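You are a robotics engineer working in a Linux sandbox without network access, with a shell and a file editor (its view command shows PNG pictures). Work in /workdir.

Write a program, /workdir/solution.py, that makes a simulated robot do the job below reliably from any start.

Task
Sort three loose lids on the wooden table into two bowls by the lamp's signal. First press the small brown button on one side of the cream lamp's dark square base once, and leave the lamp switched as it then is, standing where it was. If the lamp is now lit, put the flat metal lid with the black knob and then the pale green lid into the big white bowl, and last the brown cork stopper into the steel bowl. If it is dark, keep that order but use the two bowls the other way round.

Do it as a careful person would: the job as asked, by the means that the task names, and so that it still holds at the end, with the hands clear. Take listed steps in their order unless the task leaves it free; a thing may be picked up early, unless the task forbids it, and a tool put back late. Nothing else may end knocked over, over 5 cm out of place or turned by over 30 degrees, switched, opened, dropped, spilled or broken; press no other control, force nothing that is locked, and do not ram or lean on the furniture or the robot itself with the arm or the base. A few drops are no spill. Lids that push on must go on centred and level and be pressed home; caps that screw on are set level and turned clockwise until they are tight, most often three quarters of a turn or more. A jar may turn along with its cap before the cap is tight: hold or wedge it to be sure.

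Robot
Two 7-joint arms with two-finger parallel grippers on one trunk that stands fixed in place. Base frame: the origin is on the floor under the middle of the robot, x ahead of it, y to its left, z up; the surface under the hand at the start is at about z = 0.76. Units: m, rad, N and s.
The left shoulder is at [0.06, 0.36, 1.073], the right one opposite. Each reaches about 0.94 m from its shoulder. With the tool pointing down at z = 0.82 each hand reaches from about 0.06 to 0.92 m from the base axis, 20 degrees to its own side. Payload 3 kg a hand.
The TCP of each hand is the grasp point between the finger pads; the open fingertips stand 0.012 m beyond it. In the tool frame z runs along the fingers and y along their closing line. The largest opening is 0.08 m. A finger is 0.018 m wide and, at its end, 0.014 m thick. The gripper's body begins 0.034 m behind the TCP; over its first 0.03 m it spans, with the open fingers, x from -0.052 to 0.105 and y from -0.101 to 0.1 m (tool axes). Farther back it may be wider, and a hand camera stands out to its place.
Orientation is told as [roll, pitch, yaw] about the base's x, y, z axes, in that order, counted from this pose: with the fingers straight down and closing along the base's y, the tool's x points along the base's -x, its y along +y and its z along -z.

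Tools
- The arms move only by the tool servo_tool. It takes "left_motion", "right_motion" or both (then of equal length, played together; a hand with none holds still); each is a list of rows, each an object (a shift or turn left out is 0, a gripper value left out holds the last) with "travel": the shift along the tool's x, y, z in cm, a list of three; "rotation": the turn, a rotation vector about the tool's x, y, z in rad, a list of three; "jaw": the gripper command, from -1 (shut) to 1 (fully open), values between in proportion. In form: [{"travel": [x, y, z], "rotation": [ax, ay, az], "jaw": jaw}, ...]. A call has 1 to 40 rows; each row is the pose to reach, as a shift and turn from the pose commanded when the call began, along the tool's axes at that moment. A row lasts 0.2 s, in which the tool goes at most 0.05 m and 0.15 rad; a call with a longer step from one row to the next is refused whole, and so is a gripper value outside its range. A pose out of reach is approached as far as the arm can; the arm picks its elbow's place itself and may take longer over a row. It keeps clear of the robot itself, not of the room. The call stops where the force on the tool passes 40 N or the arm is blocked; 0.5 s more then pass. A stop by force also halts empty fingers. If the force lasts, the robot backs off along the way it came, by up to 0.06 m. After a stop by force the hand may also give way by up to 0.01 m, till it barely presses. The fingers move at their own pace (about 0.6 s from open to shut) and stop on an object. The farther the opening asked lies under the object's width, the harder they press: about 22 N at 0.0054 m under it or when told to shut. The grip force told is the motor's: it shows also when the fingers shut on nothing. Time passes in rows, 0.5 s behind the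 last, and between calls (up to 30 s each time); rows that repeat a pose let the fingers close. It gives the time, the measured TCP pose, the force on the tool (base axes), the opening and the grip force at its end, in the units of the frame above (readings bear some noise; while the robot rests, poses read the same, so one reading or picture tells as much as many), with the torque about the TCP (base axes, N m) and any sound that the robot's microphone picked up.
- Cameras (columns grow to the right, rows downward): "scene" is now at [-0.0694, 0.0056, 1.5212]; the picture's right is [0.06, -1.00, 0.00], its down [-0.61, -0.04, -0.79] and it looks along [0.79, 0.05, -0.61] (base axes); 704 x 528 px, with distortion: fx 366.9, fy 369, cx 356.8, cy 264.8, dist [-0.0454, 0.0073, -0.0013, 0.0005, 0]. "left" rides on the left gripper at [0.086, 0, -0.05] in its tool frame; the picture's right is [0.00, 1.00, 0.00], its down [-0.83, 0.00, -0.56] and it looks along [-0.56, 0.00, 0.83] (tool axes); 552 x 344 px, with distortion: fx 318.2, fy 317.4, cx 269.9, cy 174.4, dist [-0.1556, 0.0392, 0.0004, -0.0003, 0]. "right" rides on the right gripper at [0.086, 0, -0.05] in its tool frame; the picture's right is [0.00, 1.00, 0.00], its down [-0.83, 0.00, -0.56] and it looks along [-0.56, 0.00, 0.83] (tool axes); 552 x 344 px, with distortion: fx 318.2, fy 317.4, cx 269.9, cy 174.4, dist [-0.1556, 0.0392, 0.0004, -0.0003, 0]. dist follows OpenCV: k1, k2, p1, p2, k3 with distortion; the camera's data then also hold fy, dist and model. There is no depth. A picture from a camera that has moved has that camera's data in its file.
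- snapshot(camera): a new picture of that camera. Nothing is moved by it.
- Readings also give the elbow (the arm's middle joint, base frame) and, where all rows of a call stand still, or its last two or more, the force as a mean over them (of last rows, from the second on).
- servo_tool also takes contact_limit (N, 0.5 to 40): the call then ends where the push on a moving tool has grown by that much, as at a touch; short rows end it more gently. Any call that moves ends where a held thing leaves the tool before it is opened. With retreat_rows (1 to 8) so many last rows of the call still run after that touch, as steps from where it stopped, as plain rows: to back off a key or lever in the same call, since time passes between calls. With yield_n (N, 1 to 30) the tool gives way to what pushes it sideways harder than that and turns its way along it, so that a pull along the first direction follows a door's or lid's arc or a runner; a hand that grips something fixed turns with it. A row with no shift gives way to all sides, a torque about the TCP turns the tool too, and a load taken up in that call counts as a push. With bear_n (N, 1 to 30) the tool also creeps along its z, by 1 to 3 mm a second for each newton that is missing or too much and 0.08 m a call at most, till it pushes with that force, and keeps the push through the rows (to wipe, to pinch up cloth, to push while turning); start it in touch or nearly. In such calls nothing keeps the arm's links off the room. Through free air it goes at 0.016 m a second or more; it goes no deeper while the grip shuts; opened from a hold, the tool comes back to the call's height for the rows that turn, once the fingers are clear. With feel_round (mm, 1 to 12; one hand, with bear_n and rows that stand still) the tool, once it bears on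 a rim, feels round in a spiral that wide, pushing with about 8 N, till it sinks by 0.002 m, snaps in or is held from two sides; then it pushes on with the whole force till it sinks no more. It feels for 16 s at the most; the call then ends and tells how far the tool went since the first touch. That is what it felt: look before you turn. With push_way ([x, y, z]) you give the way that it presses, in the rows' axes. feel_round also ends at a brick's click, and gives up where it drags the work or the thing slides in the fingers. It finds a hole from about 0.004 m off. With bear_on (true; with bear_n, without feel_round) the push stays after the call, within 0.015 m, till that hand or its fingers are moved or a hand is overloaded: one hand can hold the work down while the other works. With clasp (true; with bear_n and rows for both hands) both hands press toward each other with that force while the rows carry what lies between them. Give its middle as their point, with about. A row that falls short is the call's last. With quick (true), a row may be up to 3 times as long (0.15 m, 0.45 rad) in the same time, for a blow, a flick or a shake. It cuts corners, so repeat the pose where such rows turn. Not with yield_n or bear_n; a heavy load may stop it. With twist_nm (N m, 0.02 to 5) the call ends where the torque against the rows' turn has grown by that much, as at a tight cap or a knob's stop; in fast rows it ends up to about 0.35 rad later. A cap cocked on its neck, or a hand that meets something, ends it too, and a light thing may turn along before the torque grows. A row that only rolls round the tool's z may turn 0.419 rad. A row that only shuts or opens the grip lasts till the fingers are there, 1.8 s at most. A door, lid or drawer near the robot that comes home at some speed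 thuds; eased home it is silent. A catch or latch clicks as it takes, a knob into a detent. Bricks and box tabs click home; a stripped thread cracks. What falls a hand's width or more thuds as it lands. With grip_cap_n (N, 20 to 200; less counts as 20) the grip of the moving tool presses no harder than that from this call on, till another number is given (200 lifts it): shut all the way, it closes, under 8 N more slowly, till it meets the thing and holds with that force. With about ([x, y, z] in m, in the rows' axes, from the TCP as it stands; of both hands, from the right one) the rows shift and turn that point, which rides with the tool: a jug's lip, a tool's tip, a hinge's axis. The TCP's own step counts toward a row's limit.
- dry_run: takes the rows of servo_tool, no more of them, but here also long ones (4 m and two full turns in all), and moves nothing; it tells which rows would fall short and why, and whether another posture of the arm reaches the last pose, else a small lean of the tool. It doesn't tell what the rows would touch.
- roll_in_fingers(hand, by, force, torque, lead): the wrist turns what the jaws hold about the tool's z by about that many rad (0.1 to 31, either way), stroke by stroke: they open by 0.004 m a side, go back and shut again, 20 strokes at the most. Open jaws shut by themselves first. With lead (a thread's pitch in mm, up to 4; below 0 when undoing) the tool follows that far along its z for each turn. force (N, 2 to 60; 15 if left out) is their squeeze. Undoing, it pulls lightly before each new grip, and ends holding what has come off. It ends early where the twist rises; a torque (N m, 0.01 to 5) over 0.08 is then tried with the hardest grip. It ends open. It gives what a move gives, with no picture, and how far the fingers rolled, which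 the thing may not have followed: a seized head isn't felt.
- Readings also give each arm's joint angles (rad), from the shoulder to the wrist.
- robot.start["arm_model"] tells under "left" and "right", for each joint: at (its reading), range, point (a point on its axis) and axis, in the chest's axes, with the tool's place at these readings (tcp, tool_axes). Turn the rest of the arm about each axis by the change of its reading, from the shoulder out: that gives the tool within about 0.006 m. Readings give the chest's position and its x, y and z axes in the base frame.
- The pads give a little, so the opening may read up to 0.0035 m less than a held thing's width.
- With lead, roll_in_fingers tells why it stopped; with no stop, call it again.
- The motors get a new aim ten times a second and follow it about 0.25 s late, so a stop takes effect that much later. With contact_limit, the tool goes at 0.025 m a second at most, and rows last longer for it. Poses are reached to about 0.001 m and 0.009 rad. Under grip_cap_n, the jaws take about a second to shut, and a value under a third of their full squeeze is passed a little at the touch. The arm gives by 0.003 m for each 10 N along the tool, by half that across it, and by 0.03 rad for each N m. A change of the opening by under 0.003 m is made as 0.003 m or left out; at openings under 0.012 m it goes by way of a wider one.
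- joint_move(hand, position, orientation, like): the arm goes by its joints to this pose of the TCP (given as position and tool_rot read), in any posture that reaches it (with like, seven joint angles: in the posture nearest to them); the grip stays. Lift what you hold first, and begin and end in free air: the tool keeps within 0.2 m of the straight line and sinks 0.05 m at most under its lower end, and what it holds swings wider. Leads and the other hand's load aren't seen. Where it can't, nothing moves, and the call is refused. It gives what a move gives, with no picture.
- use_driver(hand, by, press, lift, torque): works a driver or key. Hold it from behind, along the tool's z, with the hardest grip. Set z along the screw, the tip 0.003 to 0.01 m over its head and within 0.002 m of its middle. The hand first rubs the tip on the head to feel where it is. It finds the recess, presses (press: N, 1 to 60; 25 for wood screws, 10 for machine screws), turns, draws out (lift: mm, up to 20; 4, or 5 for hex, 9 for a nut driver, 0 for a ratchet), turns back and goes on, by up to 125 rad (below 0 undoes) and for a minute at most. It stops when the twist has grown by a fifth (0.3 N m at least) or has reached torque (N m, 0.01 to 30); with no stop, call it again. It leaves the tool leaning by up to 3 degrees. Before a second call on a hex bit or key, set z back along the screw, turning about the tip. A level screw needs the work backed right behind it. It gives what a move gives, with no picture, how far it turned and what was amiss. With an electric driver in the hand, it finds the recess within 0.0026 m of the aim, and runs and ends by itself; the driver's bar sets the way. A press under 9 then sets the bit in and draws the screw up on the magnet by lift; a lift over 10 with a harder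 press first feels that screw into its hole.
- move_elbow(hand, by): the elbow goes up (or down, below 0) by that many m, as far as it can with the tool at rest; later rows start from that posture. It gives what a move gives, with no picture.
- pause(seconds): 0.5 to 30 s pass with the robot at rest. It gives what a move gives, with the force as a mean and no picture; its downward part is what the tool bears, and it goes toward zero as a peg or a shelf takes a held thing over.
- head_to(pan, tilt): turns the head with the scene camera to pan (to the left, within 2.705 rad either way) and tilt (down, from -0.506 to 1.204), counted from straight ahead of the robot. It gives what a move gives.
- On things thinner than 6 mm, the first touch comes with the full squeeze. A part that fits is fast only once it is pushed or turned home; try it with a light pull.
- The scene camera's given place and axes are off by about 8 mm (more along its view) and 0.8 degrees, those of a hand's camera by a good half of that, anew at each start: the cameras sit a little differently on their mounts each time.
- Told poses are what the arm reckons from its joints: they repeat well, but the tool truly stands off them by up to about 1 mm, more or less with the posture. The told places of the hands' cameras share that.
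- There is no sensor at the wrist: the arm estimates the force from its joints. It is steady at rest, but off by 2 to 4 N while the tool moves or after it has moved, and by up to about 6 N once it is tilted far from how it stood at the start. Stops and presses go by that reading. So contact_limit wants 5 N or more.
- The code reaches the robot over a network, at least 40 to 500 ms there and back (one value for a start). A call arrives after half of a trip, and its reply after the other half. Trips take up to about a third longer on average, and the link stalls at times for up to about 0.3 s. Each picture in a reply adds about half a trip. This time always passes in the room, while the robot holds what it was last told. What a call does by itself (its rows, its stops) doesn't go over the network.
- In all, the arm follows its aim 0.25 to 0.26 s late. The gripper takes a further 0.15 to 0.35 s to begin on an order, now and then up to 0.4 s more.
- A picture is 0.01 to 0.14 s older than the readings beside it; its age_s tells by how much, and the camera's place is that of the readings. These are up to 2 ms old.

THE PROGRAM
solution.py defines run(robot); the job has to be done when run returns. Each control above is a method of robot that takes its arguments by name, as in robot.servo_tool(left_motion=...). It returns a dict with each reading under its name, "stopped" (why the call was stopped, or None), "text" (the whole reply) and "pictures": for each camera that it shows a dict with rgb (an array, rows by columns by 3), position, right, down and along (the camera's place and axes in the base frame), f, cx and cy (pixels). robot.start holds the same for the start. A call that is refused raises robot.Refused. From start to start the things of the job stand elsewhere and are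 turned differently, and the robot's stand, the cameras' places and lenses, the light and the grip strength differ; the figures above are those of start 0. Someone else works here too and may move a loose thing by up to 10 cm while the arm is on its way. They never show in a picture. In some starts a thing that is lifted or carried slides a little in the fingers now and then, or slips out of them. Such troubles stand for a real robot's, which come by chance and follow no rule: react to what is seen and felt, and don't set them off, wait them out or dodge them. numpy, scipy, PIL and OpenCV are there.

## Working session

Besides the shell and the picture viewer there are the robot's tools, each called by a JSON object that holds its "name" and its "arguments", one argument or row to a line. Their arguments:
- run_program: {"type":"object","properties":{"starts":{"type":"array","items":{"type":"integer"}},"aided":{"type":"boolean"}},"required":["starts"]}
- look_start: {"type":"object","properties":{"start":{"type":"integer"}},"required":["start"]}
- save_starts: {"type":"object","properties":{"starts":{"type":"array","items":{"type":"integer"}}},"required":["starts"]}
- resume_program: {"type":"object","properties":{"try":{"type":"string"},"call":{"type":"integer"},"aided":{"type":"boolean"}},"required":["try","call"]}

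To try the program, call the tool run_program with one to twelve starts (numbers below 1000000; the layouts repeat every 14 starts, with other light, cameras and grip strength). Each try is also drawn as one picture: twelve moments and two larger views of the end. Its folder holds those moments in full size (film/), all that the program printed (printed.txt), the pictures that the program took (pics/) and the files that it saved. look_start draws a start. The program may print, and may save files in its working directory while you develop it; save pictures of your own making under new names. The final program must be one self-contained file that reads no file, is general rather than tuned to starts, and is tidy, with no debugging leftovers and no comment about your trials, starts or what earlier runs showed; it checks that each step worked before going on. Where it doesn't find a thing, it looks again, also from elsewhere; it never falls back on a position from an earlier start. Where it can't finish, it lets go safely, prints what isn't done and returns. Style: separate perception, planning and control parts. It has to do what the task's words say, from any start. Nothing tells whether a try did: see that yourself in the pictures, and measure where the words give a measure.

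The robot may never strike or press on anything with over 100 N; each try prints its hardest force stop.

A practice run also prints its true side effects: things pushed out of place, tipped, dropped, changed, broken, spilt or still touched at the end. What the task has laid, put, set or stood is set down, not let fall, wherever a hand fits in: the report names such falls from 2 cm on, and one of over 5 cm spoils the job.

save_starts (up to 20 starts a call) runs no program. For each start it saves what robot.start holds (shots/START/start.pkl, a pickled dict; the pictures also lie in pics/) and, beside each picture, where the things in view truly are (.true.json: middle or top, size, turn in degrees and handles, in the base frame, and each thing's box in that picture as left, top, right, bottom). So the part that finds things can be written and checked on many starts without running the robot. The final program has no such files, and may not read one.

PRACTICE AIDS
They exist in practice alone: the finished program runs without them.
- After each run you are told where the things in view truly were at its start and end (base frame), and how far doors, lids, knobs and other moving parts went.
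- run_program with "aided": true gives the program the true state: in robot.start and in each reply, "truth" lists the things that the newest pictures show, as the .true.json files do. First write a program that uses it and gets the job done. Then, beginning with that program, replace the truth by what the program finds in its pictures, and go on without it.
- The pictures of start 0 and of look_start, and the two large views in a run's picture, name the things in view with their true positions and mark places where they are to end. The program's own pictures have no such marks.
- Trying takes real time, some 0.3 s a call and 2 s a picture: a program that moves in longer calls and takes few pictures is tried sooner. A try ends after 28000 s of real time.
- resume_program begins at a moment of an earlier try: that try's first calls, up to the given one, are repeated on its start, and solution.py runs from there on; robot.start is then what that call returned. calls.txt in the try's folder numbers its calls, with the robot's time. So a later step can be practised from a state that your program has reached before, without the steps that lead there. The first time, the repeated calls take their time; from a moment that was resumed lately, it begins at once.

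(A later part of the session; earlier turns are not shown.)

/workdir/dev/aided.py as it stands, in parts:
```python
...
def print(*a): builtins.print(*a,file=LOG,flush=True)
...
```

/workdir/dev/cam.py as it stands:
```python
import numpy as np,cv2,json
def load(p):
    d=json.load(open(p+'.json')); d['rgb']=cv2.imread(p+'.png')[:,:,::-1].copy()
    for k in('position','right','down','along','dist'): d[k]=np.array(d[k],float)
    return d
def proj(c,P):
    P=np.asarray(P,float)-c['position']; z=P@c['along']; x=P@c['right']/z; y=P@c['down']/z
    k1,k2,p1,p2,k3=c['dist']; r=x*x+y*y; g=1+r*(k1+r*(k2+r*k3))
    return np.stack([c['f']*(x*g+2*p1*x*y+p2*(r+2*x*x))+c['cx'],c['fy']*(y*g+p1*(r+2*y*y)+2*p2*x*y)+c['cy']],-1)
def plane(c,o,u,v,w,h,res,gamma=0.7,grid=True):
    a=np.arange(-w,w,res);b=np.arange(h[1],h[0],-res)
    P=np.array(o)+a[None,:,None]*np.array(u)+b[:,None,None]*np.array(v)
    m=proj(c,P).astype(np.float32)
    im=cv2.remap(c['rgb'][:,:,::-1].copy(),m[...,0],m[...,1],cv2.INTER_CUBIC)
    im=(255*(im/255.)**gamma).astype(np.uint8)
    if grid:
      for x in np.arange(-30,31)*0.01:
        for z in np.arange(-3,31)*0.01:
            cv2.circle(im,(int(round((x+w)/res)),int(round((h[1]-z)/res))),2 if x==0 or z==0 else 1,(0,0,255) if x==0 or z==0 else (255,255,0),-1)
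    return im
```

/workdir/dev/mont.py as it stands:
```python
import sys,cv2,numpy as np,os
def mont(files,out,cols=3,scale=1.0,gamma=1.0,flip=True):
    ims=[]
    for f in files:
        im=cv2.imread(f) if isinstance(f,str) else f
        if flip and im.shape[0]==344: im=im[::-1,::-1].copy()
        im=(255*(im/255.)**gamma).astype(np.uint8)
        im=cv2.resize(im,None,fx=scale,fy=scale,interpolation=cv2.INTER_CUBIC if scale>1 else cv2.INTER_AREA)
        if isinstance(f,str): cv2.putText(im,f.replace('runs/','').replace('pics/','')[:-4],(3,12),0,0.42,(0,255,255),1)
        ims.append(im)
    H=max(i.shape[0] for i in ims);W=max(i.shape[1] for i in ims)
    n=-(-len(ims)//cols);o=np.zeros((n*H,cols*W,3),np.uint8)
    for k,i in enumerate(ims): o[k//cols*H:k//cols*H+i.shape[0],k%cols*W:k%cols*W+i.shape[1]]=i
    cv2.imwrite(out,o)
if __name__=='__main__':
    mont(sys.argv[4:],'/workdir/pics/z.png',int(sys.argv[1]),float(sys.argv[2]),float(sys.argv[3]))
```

{"name": "run_program", "arguments": {
  "starts": [2,3,4,5,6,7,8,9,10,11,12,13],
  "aided": true
}}

```text
start 2: the program ran to its end; ended at 130 s after 87 calls; force stops 0; side effects: none; picture: runs/008_start2/film.png
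truly, at the start (base frame, m): night lamp button middle [0.642, 0.29, 0.782], slid to -0.0 (shut 0.0, open 0.002); phin lid middle [0.6, -0.104, 0.769], turned -172.0 degrees; noodle bowl middle [0.692, 0.1, 0.796], turned 90.0 degrees; teapot lid middle [0.72, -0.13, 0.777], turned 0.0 degrees; flask cork middle [0.591, -0.435, 0.785], turned 145.0 degrees; steel weighing bowl middle [0.87, -0.25, 0.786], turned 3.0 degrees; rechargeable night lamp middle [0.72, 0.33, 0.887], turned -90.0 degrees; juice glass middle [0.86, 0.03, 0.81], turned 11.0 degrees
truly, at the end (base frame, m): night lamp button middle [0.642, 0.29, 0.782], slid to -0.0 (shut 0.0, open 0.002); phin lid middle [0.692, 0.101, 0.773], turned -162.0 degrees; noodle bowl middle [0.692, 0.1, 0.796], turned 90.0 degrees; teapot lid middle [0.693, 0.101, 0.799], turned 16.0 degrees; flask cork middle [0.87, -0.25, 0.789], turned 161.0 degrees; steel weighing bowl middle [0.87, -0.25, 0.786], turned 3.0 degrees
truly, parts that move: night lamp button slides from 0 (shut) to 2 (open) mm: -0 at the start, -0 to 1.1 on the way, -0 at the end; citrus press lever turns from 0 (shut) to 80 (open) degrees: 0 at the start, 0 to 0 on the way, 0 at the end; sealer arm turns from 0 (shut) to 20 (open) degrees: -0 at the start, -0 to -0 on the way, -0 at the end; sealer time dial turns from 0 (shut) to 180 (open) degrees: 0 at the start, 0 to 0 on the way, 0 at the end

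start 3: the program ran to its end; ended at 153 s after 88 calls; force stops 0; side effects: none; picture: runs/008_start3/film.png
truly, at the start (base frame, m): night lamp button middle [0.642, 0.24, 0.782], slid to -0.0 (shut 0.0, open 0.002); phin lid middle [0.613, -0.098, 0.769], turned 37.0 degrees; noodle bowl middle [0.697, 0.065, 0.796], turned 85.0 degrees; teapot lid middle [0.72, -0.18, 0.777], turned 0.0 degrees; flask cork middle [0.717, -0.513, 0.785], turned -57.0 degrees; steel weighing bowl middle [0.87, -0.3, 0.786], turned 3.0 degrees; rechargeable night lamp middle [0.72, 0.28, 0.887], turned -90.0 degrees; stone pestle middle [0.89, 0.142, 0.778], turned 4.0 degrees; juice glass middle [0.86, -0.02, 0.81], turned 11.0 degrees; stone mortar middle [0.9, 0.25, 0.8], turned 0.0 degrees; lime half middle [0.857, -0.127, 0.774], turned -9.0 degrees
truly, at the end (base frame, m): night lamp button middle [0.642, 0.24, 0.782], slid to -0.0 (shut 0.0, open 0.002); phin lid middle [0.697, 0.065, 0.773], turned 45.0 degrees; noodle bowl middle [0.697, 0.065, 0.796], turned 85.0 degrees; teapot lid middle [0.696, 0.066, 0.799], turned 19.0 degrees; flask cork middle [0.87, -0.298, 0.789], turned -40.0 degrees; steel weighing bowl middle [0.87, -0.3, 0.786], turned 3.0 degrees
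truly, parts that move: night lamp button slides from 0 (shut) to 2 (open) mm: -0 at the start, -0 to 1.3 on the way, -0 at the end; citrus press lever turns from 0 (shut) to 80 (open) degrees: 0 at the start, 0 to 0 on the way, 0 at the end; sealer arm turns from 0 (shut) to 20 (open) degrees: -0 at the start, -0 to -0 on the way, -0 at the end; sealer time dial turns from 0 (shut) to 180 (open) degrees: 0 at the start, 0 to 0 on the way, 0 at the end; calculator clear key slides from 0 (shut) to 2 (open) mm: -0 at the start, -0 to -0 on the way, -0 at the end; calculator one key slides from 0 (shut) to 2 (open) mm: -0 at the start, -0 to -0 on the way, -0 at the end; calculator four key slides from 0 (shut) to 2 (open) mm: -0 at the start, -0 to -0 on the way, -0 at the end; calculator seven key slides from 0 (shut) to 2 (open) mm: -0 at the start, -0 to -0 on the way, -0 at the end

start 4: the program ran to its end; ended at 119 s after 88 calls; force stops 0; side effects: none; picture: runs/008_start4/film.png
truly, at the start (base frame, m): night lamp button middle [0.642, 0.24, 0.782], slid to -0.0 (shut 0.0, open 0.002); phin lid middle [0.574, -0.143, 0.769], turned -171.0 degrees; noodle bowl middle [0.617, 0.026, 0.796], turned 110.0 degrees; teapot lid middle [0.679, -0.213, 0.777], turned -5.0 degrees; flask cork middle [0.751, -0.485, 0.785], turned -56.0 degrees; steel weighing bowl middle [0.87, -0.3, 0.786], turned 3.0 degrees; rechargeable night lamp middle [0.72, 0.28, 0.887], turned -90.0 degrees; juice glass middle [0.86, -0.02, 0.81], turned 11.0 degrees; stone pestle middle [0.89, 0.142, 0.778], turned 4.0 degrees
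truly, at the end (base frame, m): night lamp button middle [0.642, 0.24, 0.782], slid to -0.0 (shut 0.0, open 0.002); phin lid middle [0.617, 0.025, 0.773], turned -158.0 degrees; noodle bowl middle [0.617, 0.026, 0.796], turned 110.0 degrees; teapot lid middle [0.612, 0.039, 0.797], turned 19.0 degrees; flask cork middle [0.869, -0.3, 0.789], turned -42.0 degrees; steel weighing bowl middle [0.87, -0.3, 0.786], turned 3.0 degrees
truly, parts that move: night lamp button slides from 0 (shut) to 2 (open) mm: -0 at the start, -0 to 1.2 on the way, -0 at the end; sealer arm turns from 0 (shut) to 20 (open) degrees: -0 at the start, -0 to -0 on the way, -0 at the end; sealer time dial turns from 0 (shut) to 180 (open) degrees: 0 at the start, 0 to 0 on the way, 0 at the end; packing scale tare button slides from 0 (shut) to 2 (open) mm: -0 at the start, -0 to -0 on the way, -0 at the end; calculator clear key slides from 0 (shut) to 2 (open) mm: -0 at the start, -0 to -0 on the way, -0 at the end; citrus press lever turns from 0 (shut) to 80 (open) degrees: 0 at the start, 0 to 0 on the way, 0 at the end

start 5: the program ran to its end; ended at 186 s after 102 calls; force stops 0; side effects: none; picture: runs/008_start5/film.png
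truly, at the start (base frame, m): night lamp button middle [0.642, 0.19, 0.782], slid to -0.0 (shut 0.0, open 0.002); phin lid middle [0.568, -0.096, 0.769], turned -81.0 degrees; noodle bowl middle [0.72, 0.02, 0.796], turned 0.0 degrees; teapot lid middle [0.699, -0.234, 0.777], turned -82.0 degrees; flask cork middle [0.815, -0.471, 0.785], turned -105.0 degrees; steel weighing bowl middle [0.87, -0.35, 0.786], turned 3.0 degrees; rechargeable night lamp middle [0.72, 0.23, 0.887], turned -90.0 degrees
truly, at the end (base frame, m): night lamp button middle [0.644, 0.189, 0.782], slid to -0.0 (shut 0.0, open 0.002); phin lid middle [0.72, 0.02, 0.773], turned -86.0 degrees; noodle bowl middle [0.72, 0.02, 0.796], turned 0.0 degrees; teapot lid middle [0.721, 0.02, 0.799], turned -63.0 degrees; flask cork middle [0.87, -0.351, 0.789], turned -95.0 degrees; steel weighing bowl middle [0.87, -0.35, 0.786], turned 3.0 degrees
truly, parts that move: night lamp button slides from 0 (shut) to 2 (open) mm: -0 at the start, -0 to 0.3 on the way, -0 at the end; citrus press lever turns from 0 (shut) to 80 (open) degrees: 0 at the start, 0 to 0 on the way, 0 at the end; sealer arm turns from 0 (shut) to 20 (open) degrees: -0 at the start, -0 to -0 on the way, -0 at the end; sealer time dial turns from 0 (shut) to 180 (open) degrees: 0 at the start, 0 to 0 on the way, 0 at the end

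start 6: the program ran to its end; ended at 137 s after 88 calls; force stops 0; side effects: none; picture: runs/008_start6/film.png
truly, at the start (base frame, m): night lamp button middle [0.642, 0.19, 0.782], slid to -0.0 (shut 0.0, open 0.002); phin lid middle [0.687, -0.122, 0.769], turned 85.0 degrees; noodle bowl middle [0.72, 0.02, 0.796], turned 0.0 degrees; teapot lid middle [0.73, -0.338, 0.777], turned 88.0 degrees; flask cork middle [0.711, -0.584, 0.785], turned -70.0 degrees; steel weighing bowl middle [0.81, -0.453, 0.786], turned 179.0 degrees; rechargeable night lamp middle [0.72, 0.23, 0.887], turned -90.0 degrees
truly, at the end (base frame, m): night lamp button middle [0.642, 0.19, 0.782], slid to -0.0 (shut 0.0, open 0.002); phin lid middle [0.72, 0.02, 0.773], turned 94.0 degrees; noodle bowl middle [0.72, 0.02, 0.796], turned 0.0 degrees; teapot lid middle [0.719, 0.021, 0.799], turned 116.0 degrees; flask cork middle [0.81, -0.452, 0.789], turned -58.0 degrees; steel weighing bowl middle [0.81, -0.453, 0.786], turned 179.0 degrees
truly, parts that move: night lamp button slides from 0 (shut) to 2 (open) mm: -0 at the start, -0 to 1.6 on the way, -0 at the end; citrus press lever turns from 0 (shut) to 80 (open) degrees: 0 at the start, 0 to 0 on the way, 0 at the end; sealer arm turns from 0 (shut) to 20 (open) degrees: -0 at the start, -0 to -0 on the way, -0 at the end; calculator clear key slides from 0 (shut) to 2 (open) mm: -0 at the start, -0 to -0 on the way, -0 at the end; calculator one key slides from 0 (shut) to 2 (open) mm: -0 at the start, -0 to -0 on the way, -0 at the end; calculator four key slides from 0 (shut) to 2 (open) mm: -0 at the start, -0 to -0 on the way, -0 at the end; calculator zero key slides from 0 (shut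) to 2 (open) mm: -0 at the start, -0 to -0 on the way, -0 at the end; calculator seven key slides from 0 (shut) to 2 (open) mm: -0 at the start, -0 to -0 on the way, -0 at the end

start 7: the program ran to its end; ended at 126 s after 88 calls; force stops 0; side effects: none; picture: runs/008_start7/film.png
truly, at the start (base frame, m): night lamp button middle [0.642, 0.24, 0.782], slid to -0.0 (shut 0.0, open 0.002); phin lid middle [0.65, -0.078, 0.769], turned -113.0 degrees; noodle bowl middle [0.72, 0.07, 0.796], turned 0.0 degrees; teapot lid middle [0.708, -0.196, 0.777], turned -113.0 degrees; flask cork middle [0.743, -0.33, 0.785], turned -5.0 degrees; steel weighing bowl middle [0.87, -0.3, 0.786], turned 3.0 degrees; rechargeable night lamp middle [0.72, 0.28, 0.887], turned -90.0 degrees
truly, at the end (base frame, m): night lamp button middle [0.642, 0.24, 0.782], slid to -0.0 (shut 0.0, open 0.002); phin lid middle [0.72, 0.069, 0.773], turned -106.0 degrees; noodle bowl middle [0.72, 0.07, 0.796], turned 0.0 degrees; teapot lid middle [0.722, 0.07, 0.799], turned -94.0 degrees; flask cork middle [0.87, -0.3, 0.789], turned -3.0 degrees; steel weighing bowl middle [0.87, -0.3, 0.786], turned 3.0 degrees
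truly, parts that move: night lamp button slides from 0 (shut) to 2 (open) mm: -0 at the start, -0 to 1 on the way, -0 at the end; citrus press lever turns from 0 (shut) to 80 (open) degrees: 0 at the start, 0 to 0 on the way, 0 at the end; sealer arm turns from 0 (shut) to 20 (open) degrees: -0 at the start, -0 to -0 on the way, -0 at the end; sealer time dial turns from 0 (shut) to 180 (open) degrees: 0 at the start, 0 to 0 on the way, 0 at the end

start 8: the program ran to its end; ended at 134 s after 88 calls; force stops 0; side effects: none; picture: runs/008_start8/film.png
truly, at the start (base frame, m): night lamp button middle [0.642, 0.24, 0.782], slid to -0.0 (shut 0.0, open 0.002); phin lid middle [0.582, -0.103, 0.769], turned 67.0 degrees; noodle bowl middle [0.72, 0.07, 0.796], turned 0.0 degrees; teapot lid middle [0.719, -0.149, 0.777], turned -20.0 degrees; flask cork middle [0.745, -0.477, 0.785], turned -135.0 degrees; steel weighing bowl middle [0.87, -0.3, 0.786], turned 3.0 degrees; rechargeable night lamp middle [0.72, 0.28, 0.887], turned -90.0 degrees; juice glass middle [0.86, -0.02, 0.81], turned 11.0 degrees; stone pestle middle [0.89, 0.142, 0.778], turned 4.0 degrees
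truly, at the end (base frame, m): night lamp button middle [0.642, 0.24, 0.782], slid to -0.0 (shut 0.0, open 0.002); phin lid middle [0.72, 0.069, 0.773], turned 74.0 degrees; noodle bowl middle [0.72, 0.07, 0.796], turned 0.0 degrees; teapot lid middle [0.72, 0.07, 0.799], turned -4.0 degrees; flask cork middle [0.87, -0.3, 0.789], turned -121.0 degrees; steel weighing bowl middle [0.87, -0.3, 0.786], turned 3.0 degrees
truly, parts that move: night lamp button slides from 0 (shut) to 2 (open) mm: -0 at the start, -0 to 1.4 on the way, -0 at the end; citrus press lever turns from 0 (shut) to 80 (open) degrees: 0 at the start, 0 to 0 on the way, 0 at the end; sealer arm turns from 0 (shut) to 20 (open) degrees: -0 at the start, -0 to -0 on the way, -0 at the end; sealer time dial turns from 0 (shut) to 180 (open) degrees: 0 at the start, 0 to 0 on the way, 0 at the end; packing scale tare button slides from 0 (shut) to 2 (open) mm: -0 at the start, -0 to -0 on the way, -0 at the end

start 9: the program ran to its end; ended at 147 s after 101 calls; force stops 0; side effects: none; picture: runs/008_start9/film.png
truly, at the start (base frame, m): night lamp button middle [0.642, 0.19, 0.782], slid to -0.0 (shut 0.0, open 0.002); phin lid middle [0.556, -0.098, 0.769], turned -94.0 degrees; noodle bowl middle [0.72, 0.02, 0.796], turned 0.0 degrees; teapot lid middle [0.68, -0.243, 0.777], turned 3.0 degrees; flask cork middle [0.63, -0.44, 0.785], turned 92.0 degrees; steel weighing bowl middle [0.87, -0.35, 0.786], turned 3.0 degrees
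truly, at the end (base frame, m): night lamp button middle [0.643, 0.19, 0.782], slid to -0.0 (shut 0.0, open 0.002); noodle bowl middle [0.72, 0.02, 0.796], turned 0.0 degrees; teapot lid middle [0.719, 0.019, 0.799], turned 29.0 degrees; flask cork middle [0.87, -0.351, 0.789], turned 100.0 degrees; steel weighing bowl middle [0.87, -0.35, 0.786], turned 3.0 degrees
truly, parts that move: night lamp button slides from 0 (shut) to 2 (open) mm: -0 at the start, -0 to 0.4 on the way, -0 at the end; citrus press lever turns from 0 (shut) to 80 (open) degrees: 0 at the start, 0 to 0 on the way, 0 at the end; sealer arm turns from 0 (shut) to 20 (open) degrees: -0 at the start, -0 to -0 on the way, -0 at the end; sealer time dial turns from 0 (shut) to 180 (open) degrees: 0 at the start, 0 to 0 on the way, 0 at the end

start 10: the program ran to its end; ended at 149 s after 106 calls; force stops 0; side effects: none; picture: runs/008_start10/film.png
truly, at the start (base frame, m): night lamp button middle [0.642, 0.29, 0.782], slid to -0.0 (shut 0.0, open 0.002); phin lid middle [0.581, -0.022, 0.769], turned -4.0 degrees; noodle bowl middle [0.72, 0.12, 0.796], turned 0.0 degrees; teapot lid middle [0.679, -0.143, 0.777], turned -154.0 degrees; flask cork middle [0.618, -0.248, 0.785], turned 96.0 degrees; steel weighing bowl middle [0.87, -0.25, 0.786], turned 3.0 degrees; rechargeable night lamp middle [0.72, 0.33, 0.887], turned -90.0 degrees
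truly, at the end (base frame, m): night lamp button middle [0.649, 0.289, 0.782], slid to -0.0 (shut 0.0, open 0.002); phin lid middle [0.721, 0.12, 0.773], turned 12.0 degrees; noodle bowl middle [0.72, 0.12, 0.796], turned 0.0 degrees; teapot lid middle [0.719, 0.121, 0.799], turned -137.0 degrees; flask cork middle [0.87, -0.25, 0.789], turned 92.0 degrees; steel weighing bowl middle [0.87, -0.25, 0.786], turned 3.0 degrees
truly, parts that move: night lamp button slides from 0 (shut) to 2 (open) mm: -0 at the start, -0 to 0.9 on the way, -0 at the end; citrus press lever turns from 0 (shut) to 80 (open) degrees: 0 at the start, 0 to 0 on the way, 0 at the end; sealer arm turns from 0 (shut) to 20 (open) degrees: -0 at the start, -0 to -0 on the way, -0 at the end; sealer time dial turns from 0 (shut) to 180 (open) degrees: 0 at the start, 0 to 0 on the way, 0 at the end

start 11: the program ran to its end; ended at 137 s after 88 calls; force stops 0; side effects: none; picture: runs/008_start11/film.png
truly, at the start (base frame, m): night lamp button middle [0.642, 0.24, 0.782], slid to -0.0 (shut 0.0, open 0.002); phin lid middle [0.591, -0.146, 0.769], turned 148.0 degrees; noodle bowl middle [0.627, 0.033, 0.796], turned 87.0 degrees; teapot lid middle [0.702, -0.197, 0.777], turned -110.0 degrees; flask cork middle [0.75, -0.502, 0.785], turned -58.0 degrees; steel weighing bowl middle [0.87, -0.3, 0.786], turned 3.0 degrees; rechargeable night lamp middle [0.72, 0.28, 0.887], turned -90.0 degrees
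truly, at the end (base frame, m): night lamp button middle [0.643, 0.24, 0.782], slid to -0.0 (shut 0.0, open 0.002); phin lid middle [0.627, 0.033, 0.773], turned 156.0 degrees; noodle bowl middle [0.627, 0.033, 0.796], turned 87.0 degrees; teapot lid middle [0.627, 0.033, 0.799], turned -90.0 degrees; flask cork middle [0.87, -0.298, 0.789], turned -42.0 degrees; steel weighing bowl middle [0.87, -0.3, 0.786], turned 3.0 degrees
truly, parts that move: night lamp button slides from 0 (shut) to 2 (open) mm: -0 at the start, -0 to 0.8 on the way, -0 at the end; sealer arm turns from 0 (shut) to 20 (open) degrees: -0 at the start, -0 to -0 on the way, -0 at the end; sealer time dial turns from 0 (shut) to 180 (open) degrees: 0 at the start, 0 to 0 on the way, 0 at the end; calculator one key slides from 0 (shut) to 2 (open) mm: -0 at the start, -0 to -0 on the way, -0 at the end; packing scale tare button slides from 0 (shut) to 2 (open) mm: -0 at the start, -0 to -0 on the way, -0 at the end; citrus press lever turns from 0 (shut) to 80 (open) degrees: 0 at the start, 0 to 0 on the way, 0 at the end

start 12: the program ran to its end; ended at 145 s after 88 calls; force stops 0; side effects: none; picture: runs/008_start12/film.png
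truly, at the start (base frame, m): night lamp button middle [0.642, 0.24, 0.782], slid to -0.0 (shut 0.0, open 0.002); phin lid middle [0.572, -0.16, 0.769], turned -86.0 degrees; noodle bowl middle [0.72, 0.07, 0.796], turned 0.0 degrees; teapot lid middle [0.71, -0.205, 0.777], turned -95.0 degrees; flask cork middle [0.655, -0.314, 0.785], turned -77.0 degrees; steel weighing bowl middle [0.793, -0.357, 0.786], turned 6.0 degrees; rechargeable night lamp middle [0.72, 0.28, 0.887], turned -90.0 degrees
truly, at the end (base frame, m): night lamp button middle [0.643, 0.24, 0.782], slid to -0.0 (shut 0.0, open 0.002); phin lid middle [0.721, 0.07, 0.773], turned -74.0 degrees; noodle bowl middle [0.72, 0.07, 0.796], turned 0.0 degrees; teapot lid middle [0.72, 0.07, 0.799], turned -75.0 degrees; flask cork middle [0.793, -0.357, 0.789], turned -81.0 degrees; steel weighing bowl middle [0.793, -0.357, 0.786], turned 6.0 degrees
truly, parts that move: night lamp button slides from 0 (shut) to 2 (open) mm: -0 at the start, -0 to 0.5 on the way, -0 at the end; citrus press lever turns from 0 (shut) to 80 (open) degrees: 0 at the start, 0 to 0 on the way, 0 at the end; sealer arm turns from 0 (shut) to 20 (open) degrees: -0 at the start, -0 to -0 on the way, -0 at the end

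start 13: the program ran to its end; ended at 139 s after 88 calls; force stops 0; side effects: none; picture: runs/008_start13/film.png
truly, at the start (base frame, m): night lamp button middle [0.692, 0.24, 0.782], slid to -0.0 (shut 0.0, open 0.002); phin lid middle [0.611, -0.13, 0.769], turned -13.0 degrees; noodle bowl middle [0.77, 0.07, 0.796], turned 0.0 degrees; teapot lid middle [0.688, -0.234, 0.777], turned -84.0 degrees; flask cork middle [0.886, -0.452, 0.785], turned -106.0 degrees; steel weighing bowl middle [0.92, -0.3, 0.786], turned 3.0 degrees; rechargeable night lamp middle [0.77, 0.28, 0.887], turned -90.0 degrees
truly, at the end (base frame, m): phin lid middle [0.77, 0.072, 0.773], turned 6.0 degrees; noodle bowl middle [0.77, 0.07, 0.796], turned 0.0 degrees; teapot lid middle [0.77, 0.07, 0.799], turned -64.0 degrees; flask cork middle [0.919, -0.301, 0.789], turned -95.0 degrees; steel weighing bowl middle [0.92, -0.3, 0.786], turned 3.0 degrees
truly, parts that move: night lamp button slides from 0 (shut) to 2 (open) mm: -0 at the start, -0 to 1.7 on the way, -0 at the end; citrus press lever turns from 0 (shut) to 80 (open) degrees: 0 at the start, 0 to 0 on the way, 0 at the end; sealer arm turns from 0 (shut) to 20 (open) degrees: -0 at the start, -0 to -0 on the way, -0 at the end; ice shaver crank turns from 0 (shut) to 360 (open) degrees: -0 at the start, -0 to -0 on the way, -0 at the end
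```

```bash
cd /workdir; for s in 2 3 4 5 6 7 8 9 10 11 12 13; do echo -n "$s: "; grep -E '^step|HEARD' runs/008_start$s/log.txt | sed -E 's/step \[([-0-9.]+),[^]]*\] \[([-0-9.]+),.*/\1:\2/' | tr '\n' ' '; echo; done; for s in 5 9 10; do echo == $s; grep -B9 'RESULT.*False' runs/008_start$s/log.txt | cut -c1-250; done; cd dev; python3 -c "
import pickle,glob,numpy as np,cv2
from cam import *
ims=[]
for f in ['../runs/007_start0','../runs/007_start1']+['../runs/008_start%d'%s for s in range(2,14)]:
    S=pickle.load(open(f+'/shots.pkl','rb'));col=[]
    for s in S:
        if s['tag'] in('survey','lit'):
            u=proj(s['pic'],np.array(s['all']['night lamp button']['centre'])+[.078,.04,.1]); col.append(cv2.getRectSubPix(s['pic']['rgb'][:,:,::-1].copy(),(100,130),tuple(u)))
    ims.append(np.vstack(col))
cv2.imwrite('../pics/z.png',np.hstack(ims))
"
```

```text
2: -4.6:-1.6 -3.2:-1.8 -1.4:-1.8    HEARD click 0.0:-1.7 
3: -5.2:-0.5 -3.4:-1.3 -1.7:-1.1 -1.1:-1.9    HEARD click 0.9:-3.7 
4: -4.4:-3.7 -3.5:-4.1 -1.5:-4.2 -0.9:-4.8    HEARD click 0.8:-5.7 
5: -4.9:-2.0 -4.1:-2.2 -1.8:-2.1 -0.8:-3.3 0.3:-3.9    HEARD click 1.9:-3.9 
6: -4.4:0.0 -3.2:-0.1 -1.8:-0.2 -0.3:-1.5    HEARD click 1.3:-2.7 
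7: -4.5:-2.5 -2.7:-2.7 -1.9:-3.3 -0.6:-2.3    HEARD click 0.9:-4.0 
8: -4.6:1.0 -2.7:0.3 -1.9:0.3 -0.6:0.1    HEARD click 1.1:-1.9 
9: -4.6:0.1 -3.3:0.1 -2.3:0.0 -1.0:-1.1    HEARD click 0.8:-2.0 
10: -5.0:-2.0 -3.4:-1.3 -1.7:-1.8 -0.7:-3.0 0.0:-4.5 1.8:-4.3 3.5:-5.0 4.2:-5.0 5.8:-5.0    HEARD click 8.1:-4.7 
11: -5.0:-1.1 -3.1:-1.8 -1.9:-1.2 -1.0:-2.8    HEARD click 0.7:-2.8 
12: -5.4:-0.7 -3.6:-1.0 -1.8:-1.1 -0.9:-2.0    HEARD click 0.7:-3.2 
13: -5.6:-1.3 -3.9:-0.5 -2.2:0.1 -0.9:-1.1    HEARD click 0.5:-2.5 
== 5
right t 52.0 to [0.568, -0.096, 0.96, 0.479, 0.0, 0.0] err [0.5, 0.9, 0.6] 0.004 [0.6, -0.2, -0.1] 0.08 0.1 
right t 54.3 to [0.568, -0.096, 0.862, 0.479, 0.0, 0.0] err [0.6, 0.2, -0.1] 0.005 [-0.3, -1.8, -1.6] 0.08 0.1 
right t 56.9 to [0.568, -0.096, 0.802, 0.479, 0.0, 0.0] err [-0.2, -0.6, 0.2] 0.006 [-0.2, 0.4, -1.8] 0.0354 0.1 
   moved phin lid [0.568, -0.096, 0.769] -> [0.601, -0.02, 0.769] tilt 0 [0.76, 0.778]
right t 59.5 to [0.568, -0.096, 0.782, 0.479, 0.0, 0.0] err [-0.4, 0.2, -0.1] 0.007 [0.1, -0.2, 0.3] 0.0354 0.0 
right jaw -1 0.0 23.2 None
right t 62.8 to [0.568, -0.096, 0.832, 0.483, 0.004, 0.002] err [0.0, 0.0, -0.0] 0.003 [0.2, 1.0, -0.8] 0.0 22.4 
right t 64.5 to [0.568, -0.096, 0.98, 0.483, 0.004, 0.002] err [0.3, -0.5, -0.1] 0.004 [-0.2, 1.3, -2.2] 0.08 0.0 
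right t 70.0 to [0.3, -0.62, 1.1, 0.0, 0.0, 0.0] err [-1.5, 1.0, -1.3] 0.003 [0.3, 1.8, -0.2] 0.08 0.0 
RESULT phin lid False [0.601, -0.02, 0.769] 0
== 9
right t 72.3 to [0.68, -0.243, 0.96, 0.187, 0.0, 0.0] err [-0.4, 0.3, 1.3] 0.005 [0.7, 0.7, -0.1] 0.0801 0.0 
right t 73.7 to [0.68, -0.243, 0.871, 0.187, 0.0, 0.0] err [0.1, -1.0, -0.5] 0.005 [1.1, 2.0, 1.3] 0.0801 0.0 
right t 75.2 to [0.68, -0.243, 0.812, 0.187, 0.0, 0.0] err [0.1, 1.2, 0.5] 0.005 [0.2, 1.2, 0.9] 0.04 0.0 
   moved teapot lid [0.68, -0.243, 0.777] -> [0.645, -0.322, 0.777] tilt 0 [0.76, 0.795]
right t 77.2 to [0.68, -0.243, 0.792, 0.187, 0.0, 0.0] err [-0.4, -0.8, -0.1] 0.004 [1.7, 0.2, 0.6] 0.04 0.0 
right jaw -1 0.0 23.6 None
right t 79.9 to [0.68, -0.244, 0.841, 0.187, 0.0, -0.002] err [-0.3, -0.4, -0.5] 0.0 [0.6, 0.6, 1.1] 0.0 22.7 
right t 81.4 to [0.68, -0.244, 0.98, 0.187, 0.0, -0.002] err [0.9, 0.0, -0.3] 0.003 [1.3, 1.3, -0.4] 0.0801 0.0 
right t 85.8 to [0.3, -0.62, 1.1, 0.0, 0.0, 0.0] err [-1.9, 2.1, 0.2] 0.004 [0.2, 1.1, 0.3] 0.0801 0.1 
RESULT teapot lid False [0.645, -0.322, 0.777] 0
== 10
right t 105.6 to [0.618, -0.248, 0.889, 0.198, 0.137, 0.027] err [-0.3, -0.5, -0.3] 0.004 [0.9, -0.4, 1.4] 0.0796 0.2 
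right t 107.0 to [0.618, -0.248, 0.829, 0.198, 0.137, 0.027] err [0.1, 0.3, -0.0] 0.008 [0.9, -1.4, 0.7] 0.0475 0.0 
   moved flask cork [0.618, -0.248, 0.785] -> [0.707, -0.234, 0.785] tilt 0 [0.76, 0.81]
right t 108.8 to [0.618, -0.248, 0.809, 0.198, 0.137, 0.027] err [1.1, 0.0, 0.5] 0.007 [-0.2, -2.3, 0.3] 0.0475 0.1 
right jaw -1 0.0 25.7 None
right t 112.1 to [0.619, -0.248, 0.86, 0.192, 0.132, 0.025] err [-0.4, 0.6, -0.2] 0.002 [0.3, -0.4, 0.0] 0.0 25.9 
right t 113.5 to [0.619, -0.248, 0.98, 0.192, 0.132, 0.025] err [-1.0, -0.6, -0.2] 0.005 [-0.3, -0.7, -0.5] 0.0796 0.1 
   moved flask cork [0.707, -0.234, 0.785] -> [0.715, -0.233, 0.785] tilt 0 [0.76, 0.81]
right t 118.4 to [0.3, -0.62, 1.1, 0.0, 0.0, 0.0] err [0.7, 1.6, 0.8] 0.005 [0.2, -0.2, 1.0] 0.0796 0.0 
RESULT flask cork False [0.715, -0.233, 0.785] 0
```

View /workdir/pics/z.png

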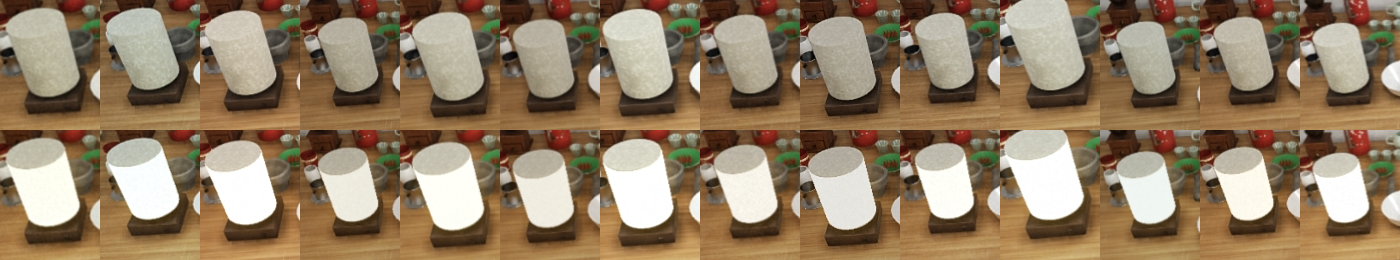

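```bash
cd /workdir/dev; cat > data.py <<'E'
import pickle,glob,numpy as np,cv2
AIDED=['007_start0','007_start1']+['008_start%d'%s for s in range(2,14)]
def shots(r): return pickle.load(open('/workdir/runs/'+r+'/shots.pkl','rb'))
def bgr(s,label=True):
    im=s['pic']['rgb'][:,:,::-1]
    im=(im if s['cam']=='scene' else im[::-1,::-1]).copy()
    if label: cv2.putText(im,s['tag'],(3,335),0,0.7,(0,255,255),2)
    return im
E
python3 -c "
from data import *
from mont import mont
S=shots('008_start13')
want=['park','over','lamp1','lamp2','near phin lid','hover phin lid','check phin lid','near teapot lid','hover teapot lid','check teapot lid','high flask cork','low flask cork','near flask cork','hover flask cork','check flask cork']
ims=[bgr(s) for s in S if s['tag'] in want][1:]
mont(ims,'../pics/z.png',4,0.8,flip=False)
"
```

```text
(no output)
```

View /workdir/pics/z.png

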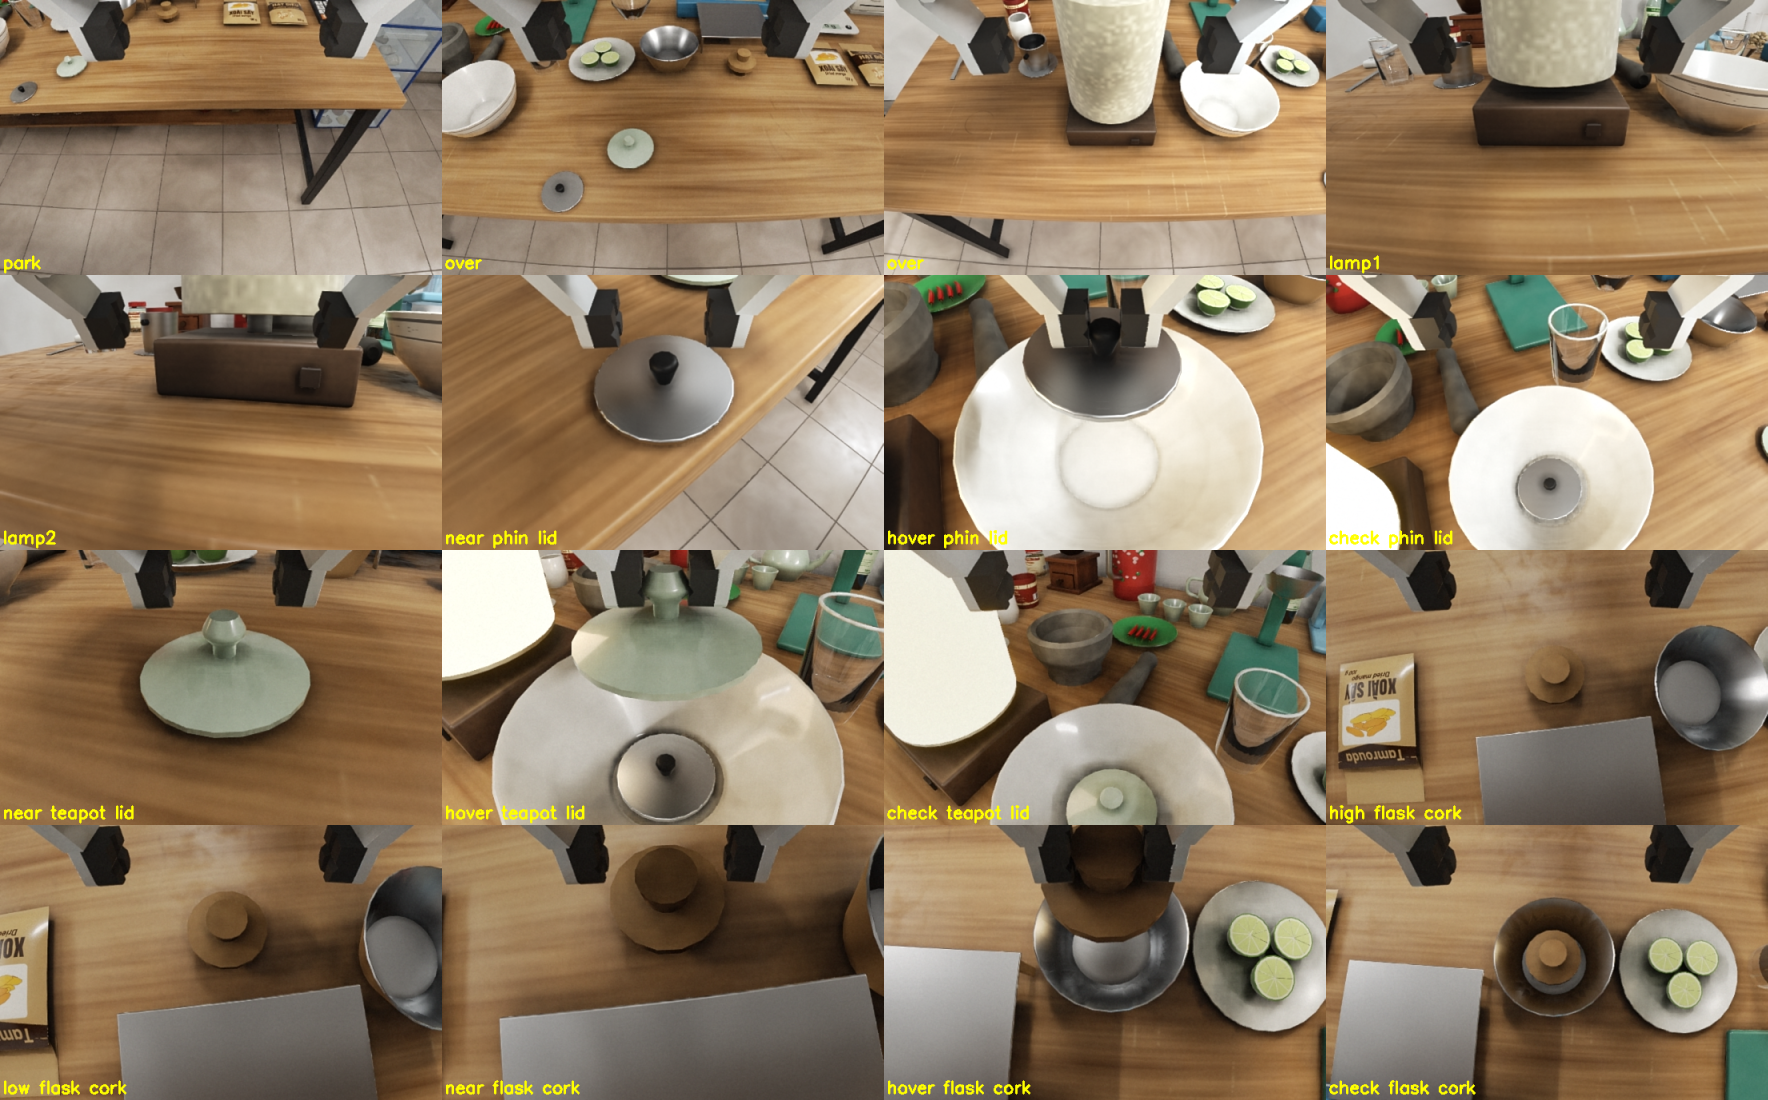

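```bash
cd /workdir/dev; cat > t1.py <<'E'
from data import *
from cam import *
from scipy.spatial.transform import Rotation as Rot
rows=[]
for r,k in (('008_start13',1),('008_start13',0),('008_start4',1),('008_start7',0)):
    s=shots(r)[k];h=s['cam']
    p=np.array(s['read'][h+'_position']);R=Rot.from_euler('xyz',s['read'][h+'_tool_rot']).as_matrix()@np.diag([-1,1,-1.])
    c=s['pic']; print(np.round(R.T@(c['position']-p),4),np.round(R.T@c['along'],4),c['f'],c['cx'])
    im=c['rgb'][:,:,::-1]; im=(255*(im/255.)**0.7).astype(np.uint8)
    im=cv2.resize(im,None,fx=3,fy=3,interpolation=cv2.INTER_CUBIC)
    for x in(-.009,.009):
        for y in (-.054,-.04,.04,.054):
            for z in (0.012,0):
                u=proj(c,p+R@[x,y,z])*3+1; cv2.circle(im,(int(u[0]),int(u[1])),2,(0,0,255) if x>0 else (0,255,0),-1)
    rows.append(im[3*235:][::-1,::-1])
cv2.imwrite('../pics/z.png',np.vstack(rows)[:,100:-100])
E
python3 t1.py
```

```text
[ 0.0862 -0.0002 -0.0516] [-0.5628 -0.0021  0.8266] 318.2 269.9
[ 0.0857  0.0005 -0.0508] [-0.5644  0.0025  0.8256] 318.2 269.9
[ 0.0861 -0.0001 -0.0516] [-5.626e-01  7.000e-04  8.268e-01] 318.2 269.9
[ 0.0854  0.0004 -0.0511] [-5.625e-01 -2.000e-04  8.268e-01] 318.2 269.9
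```

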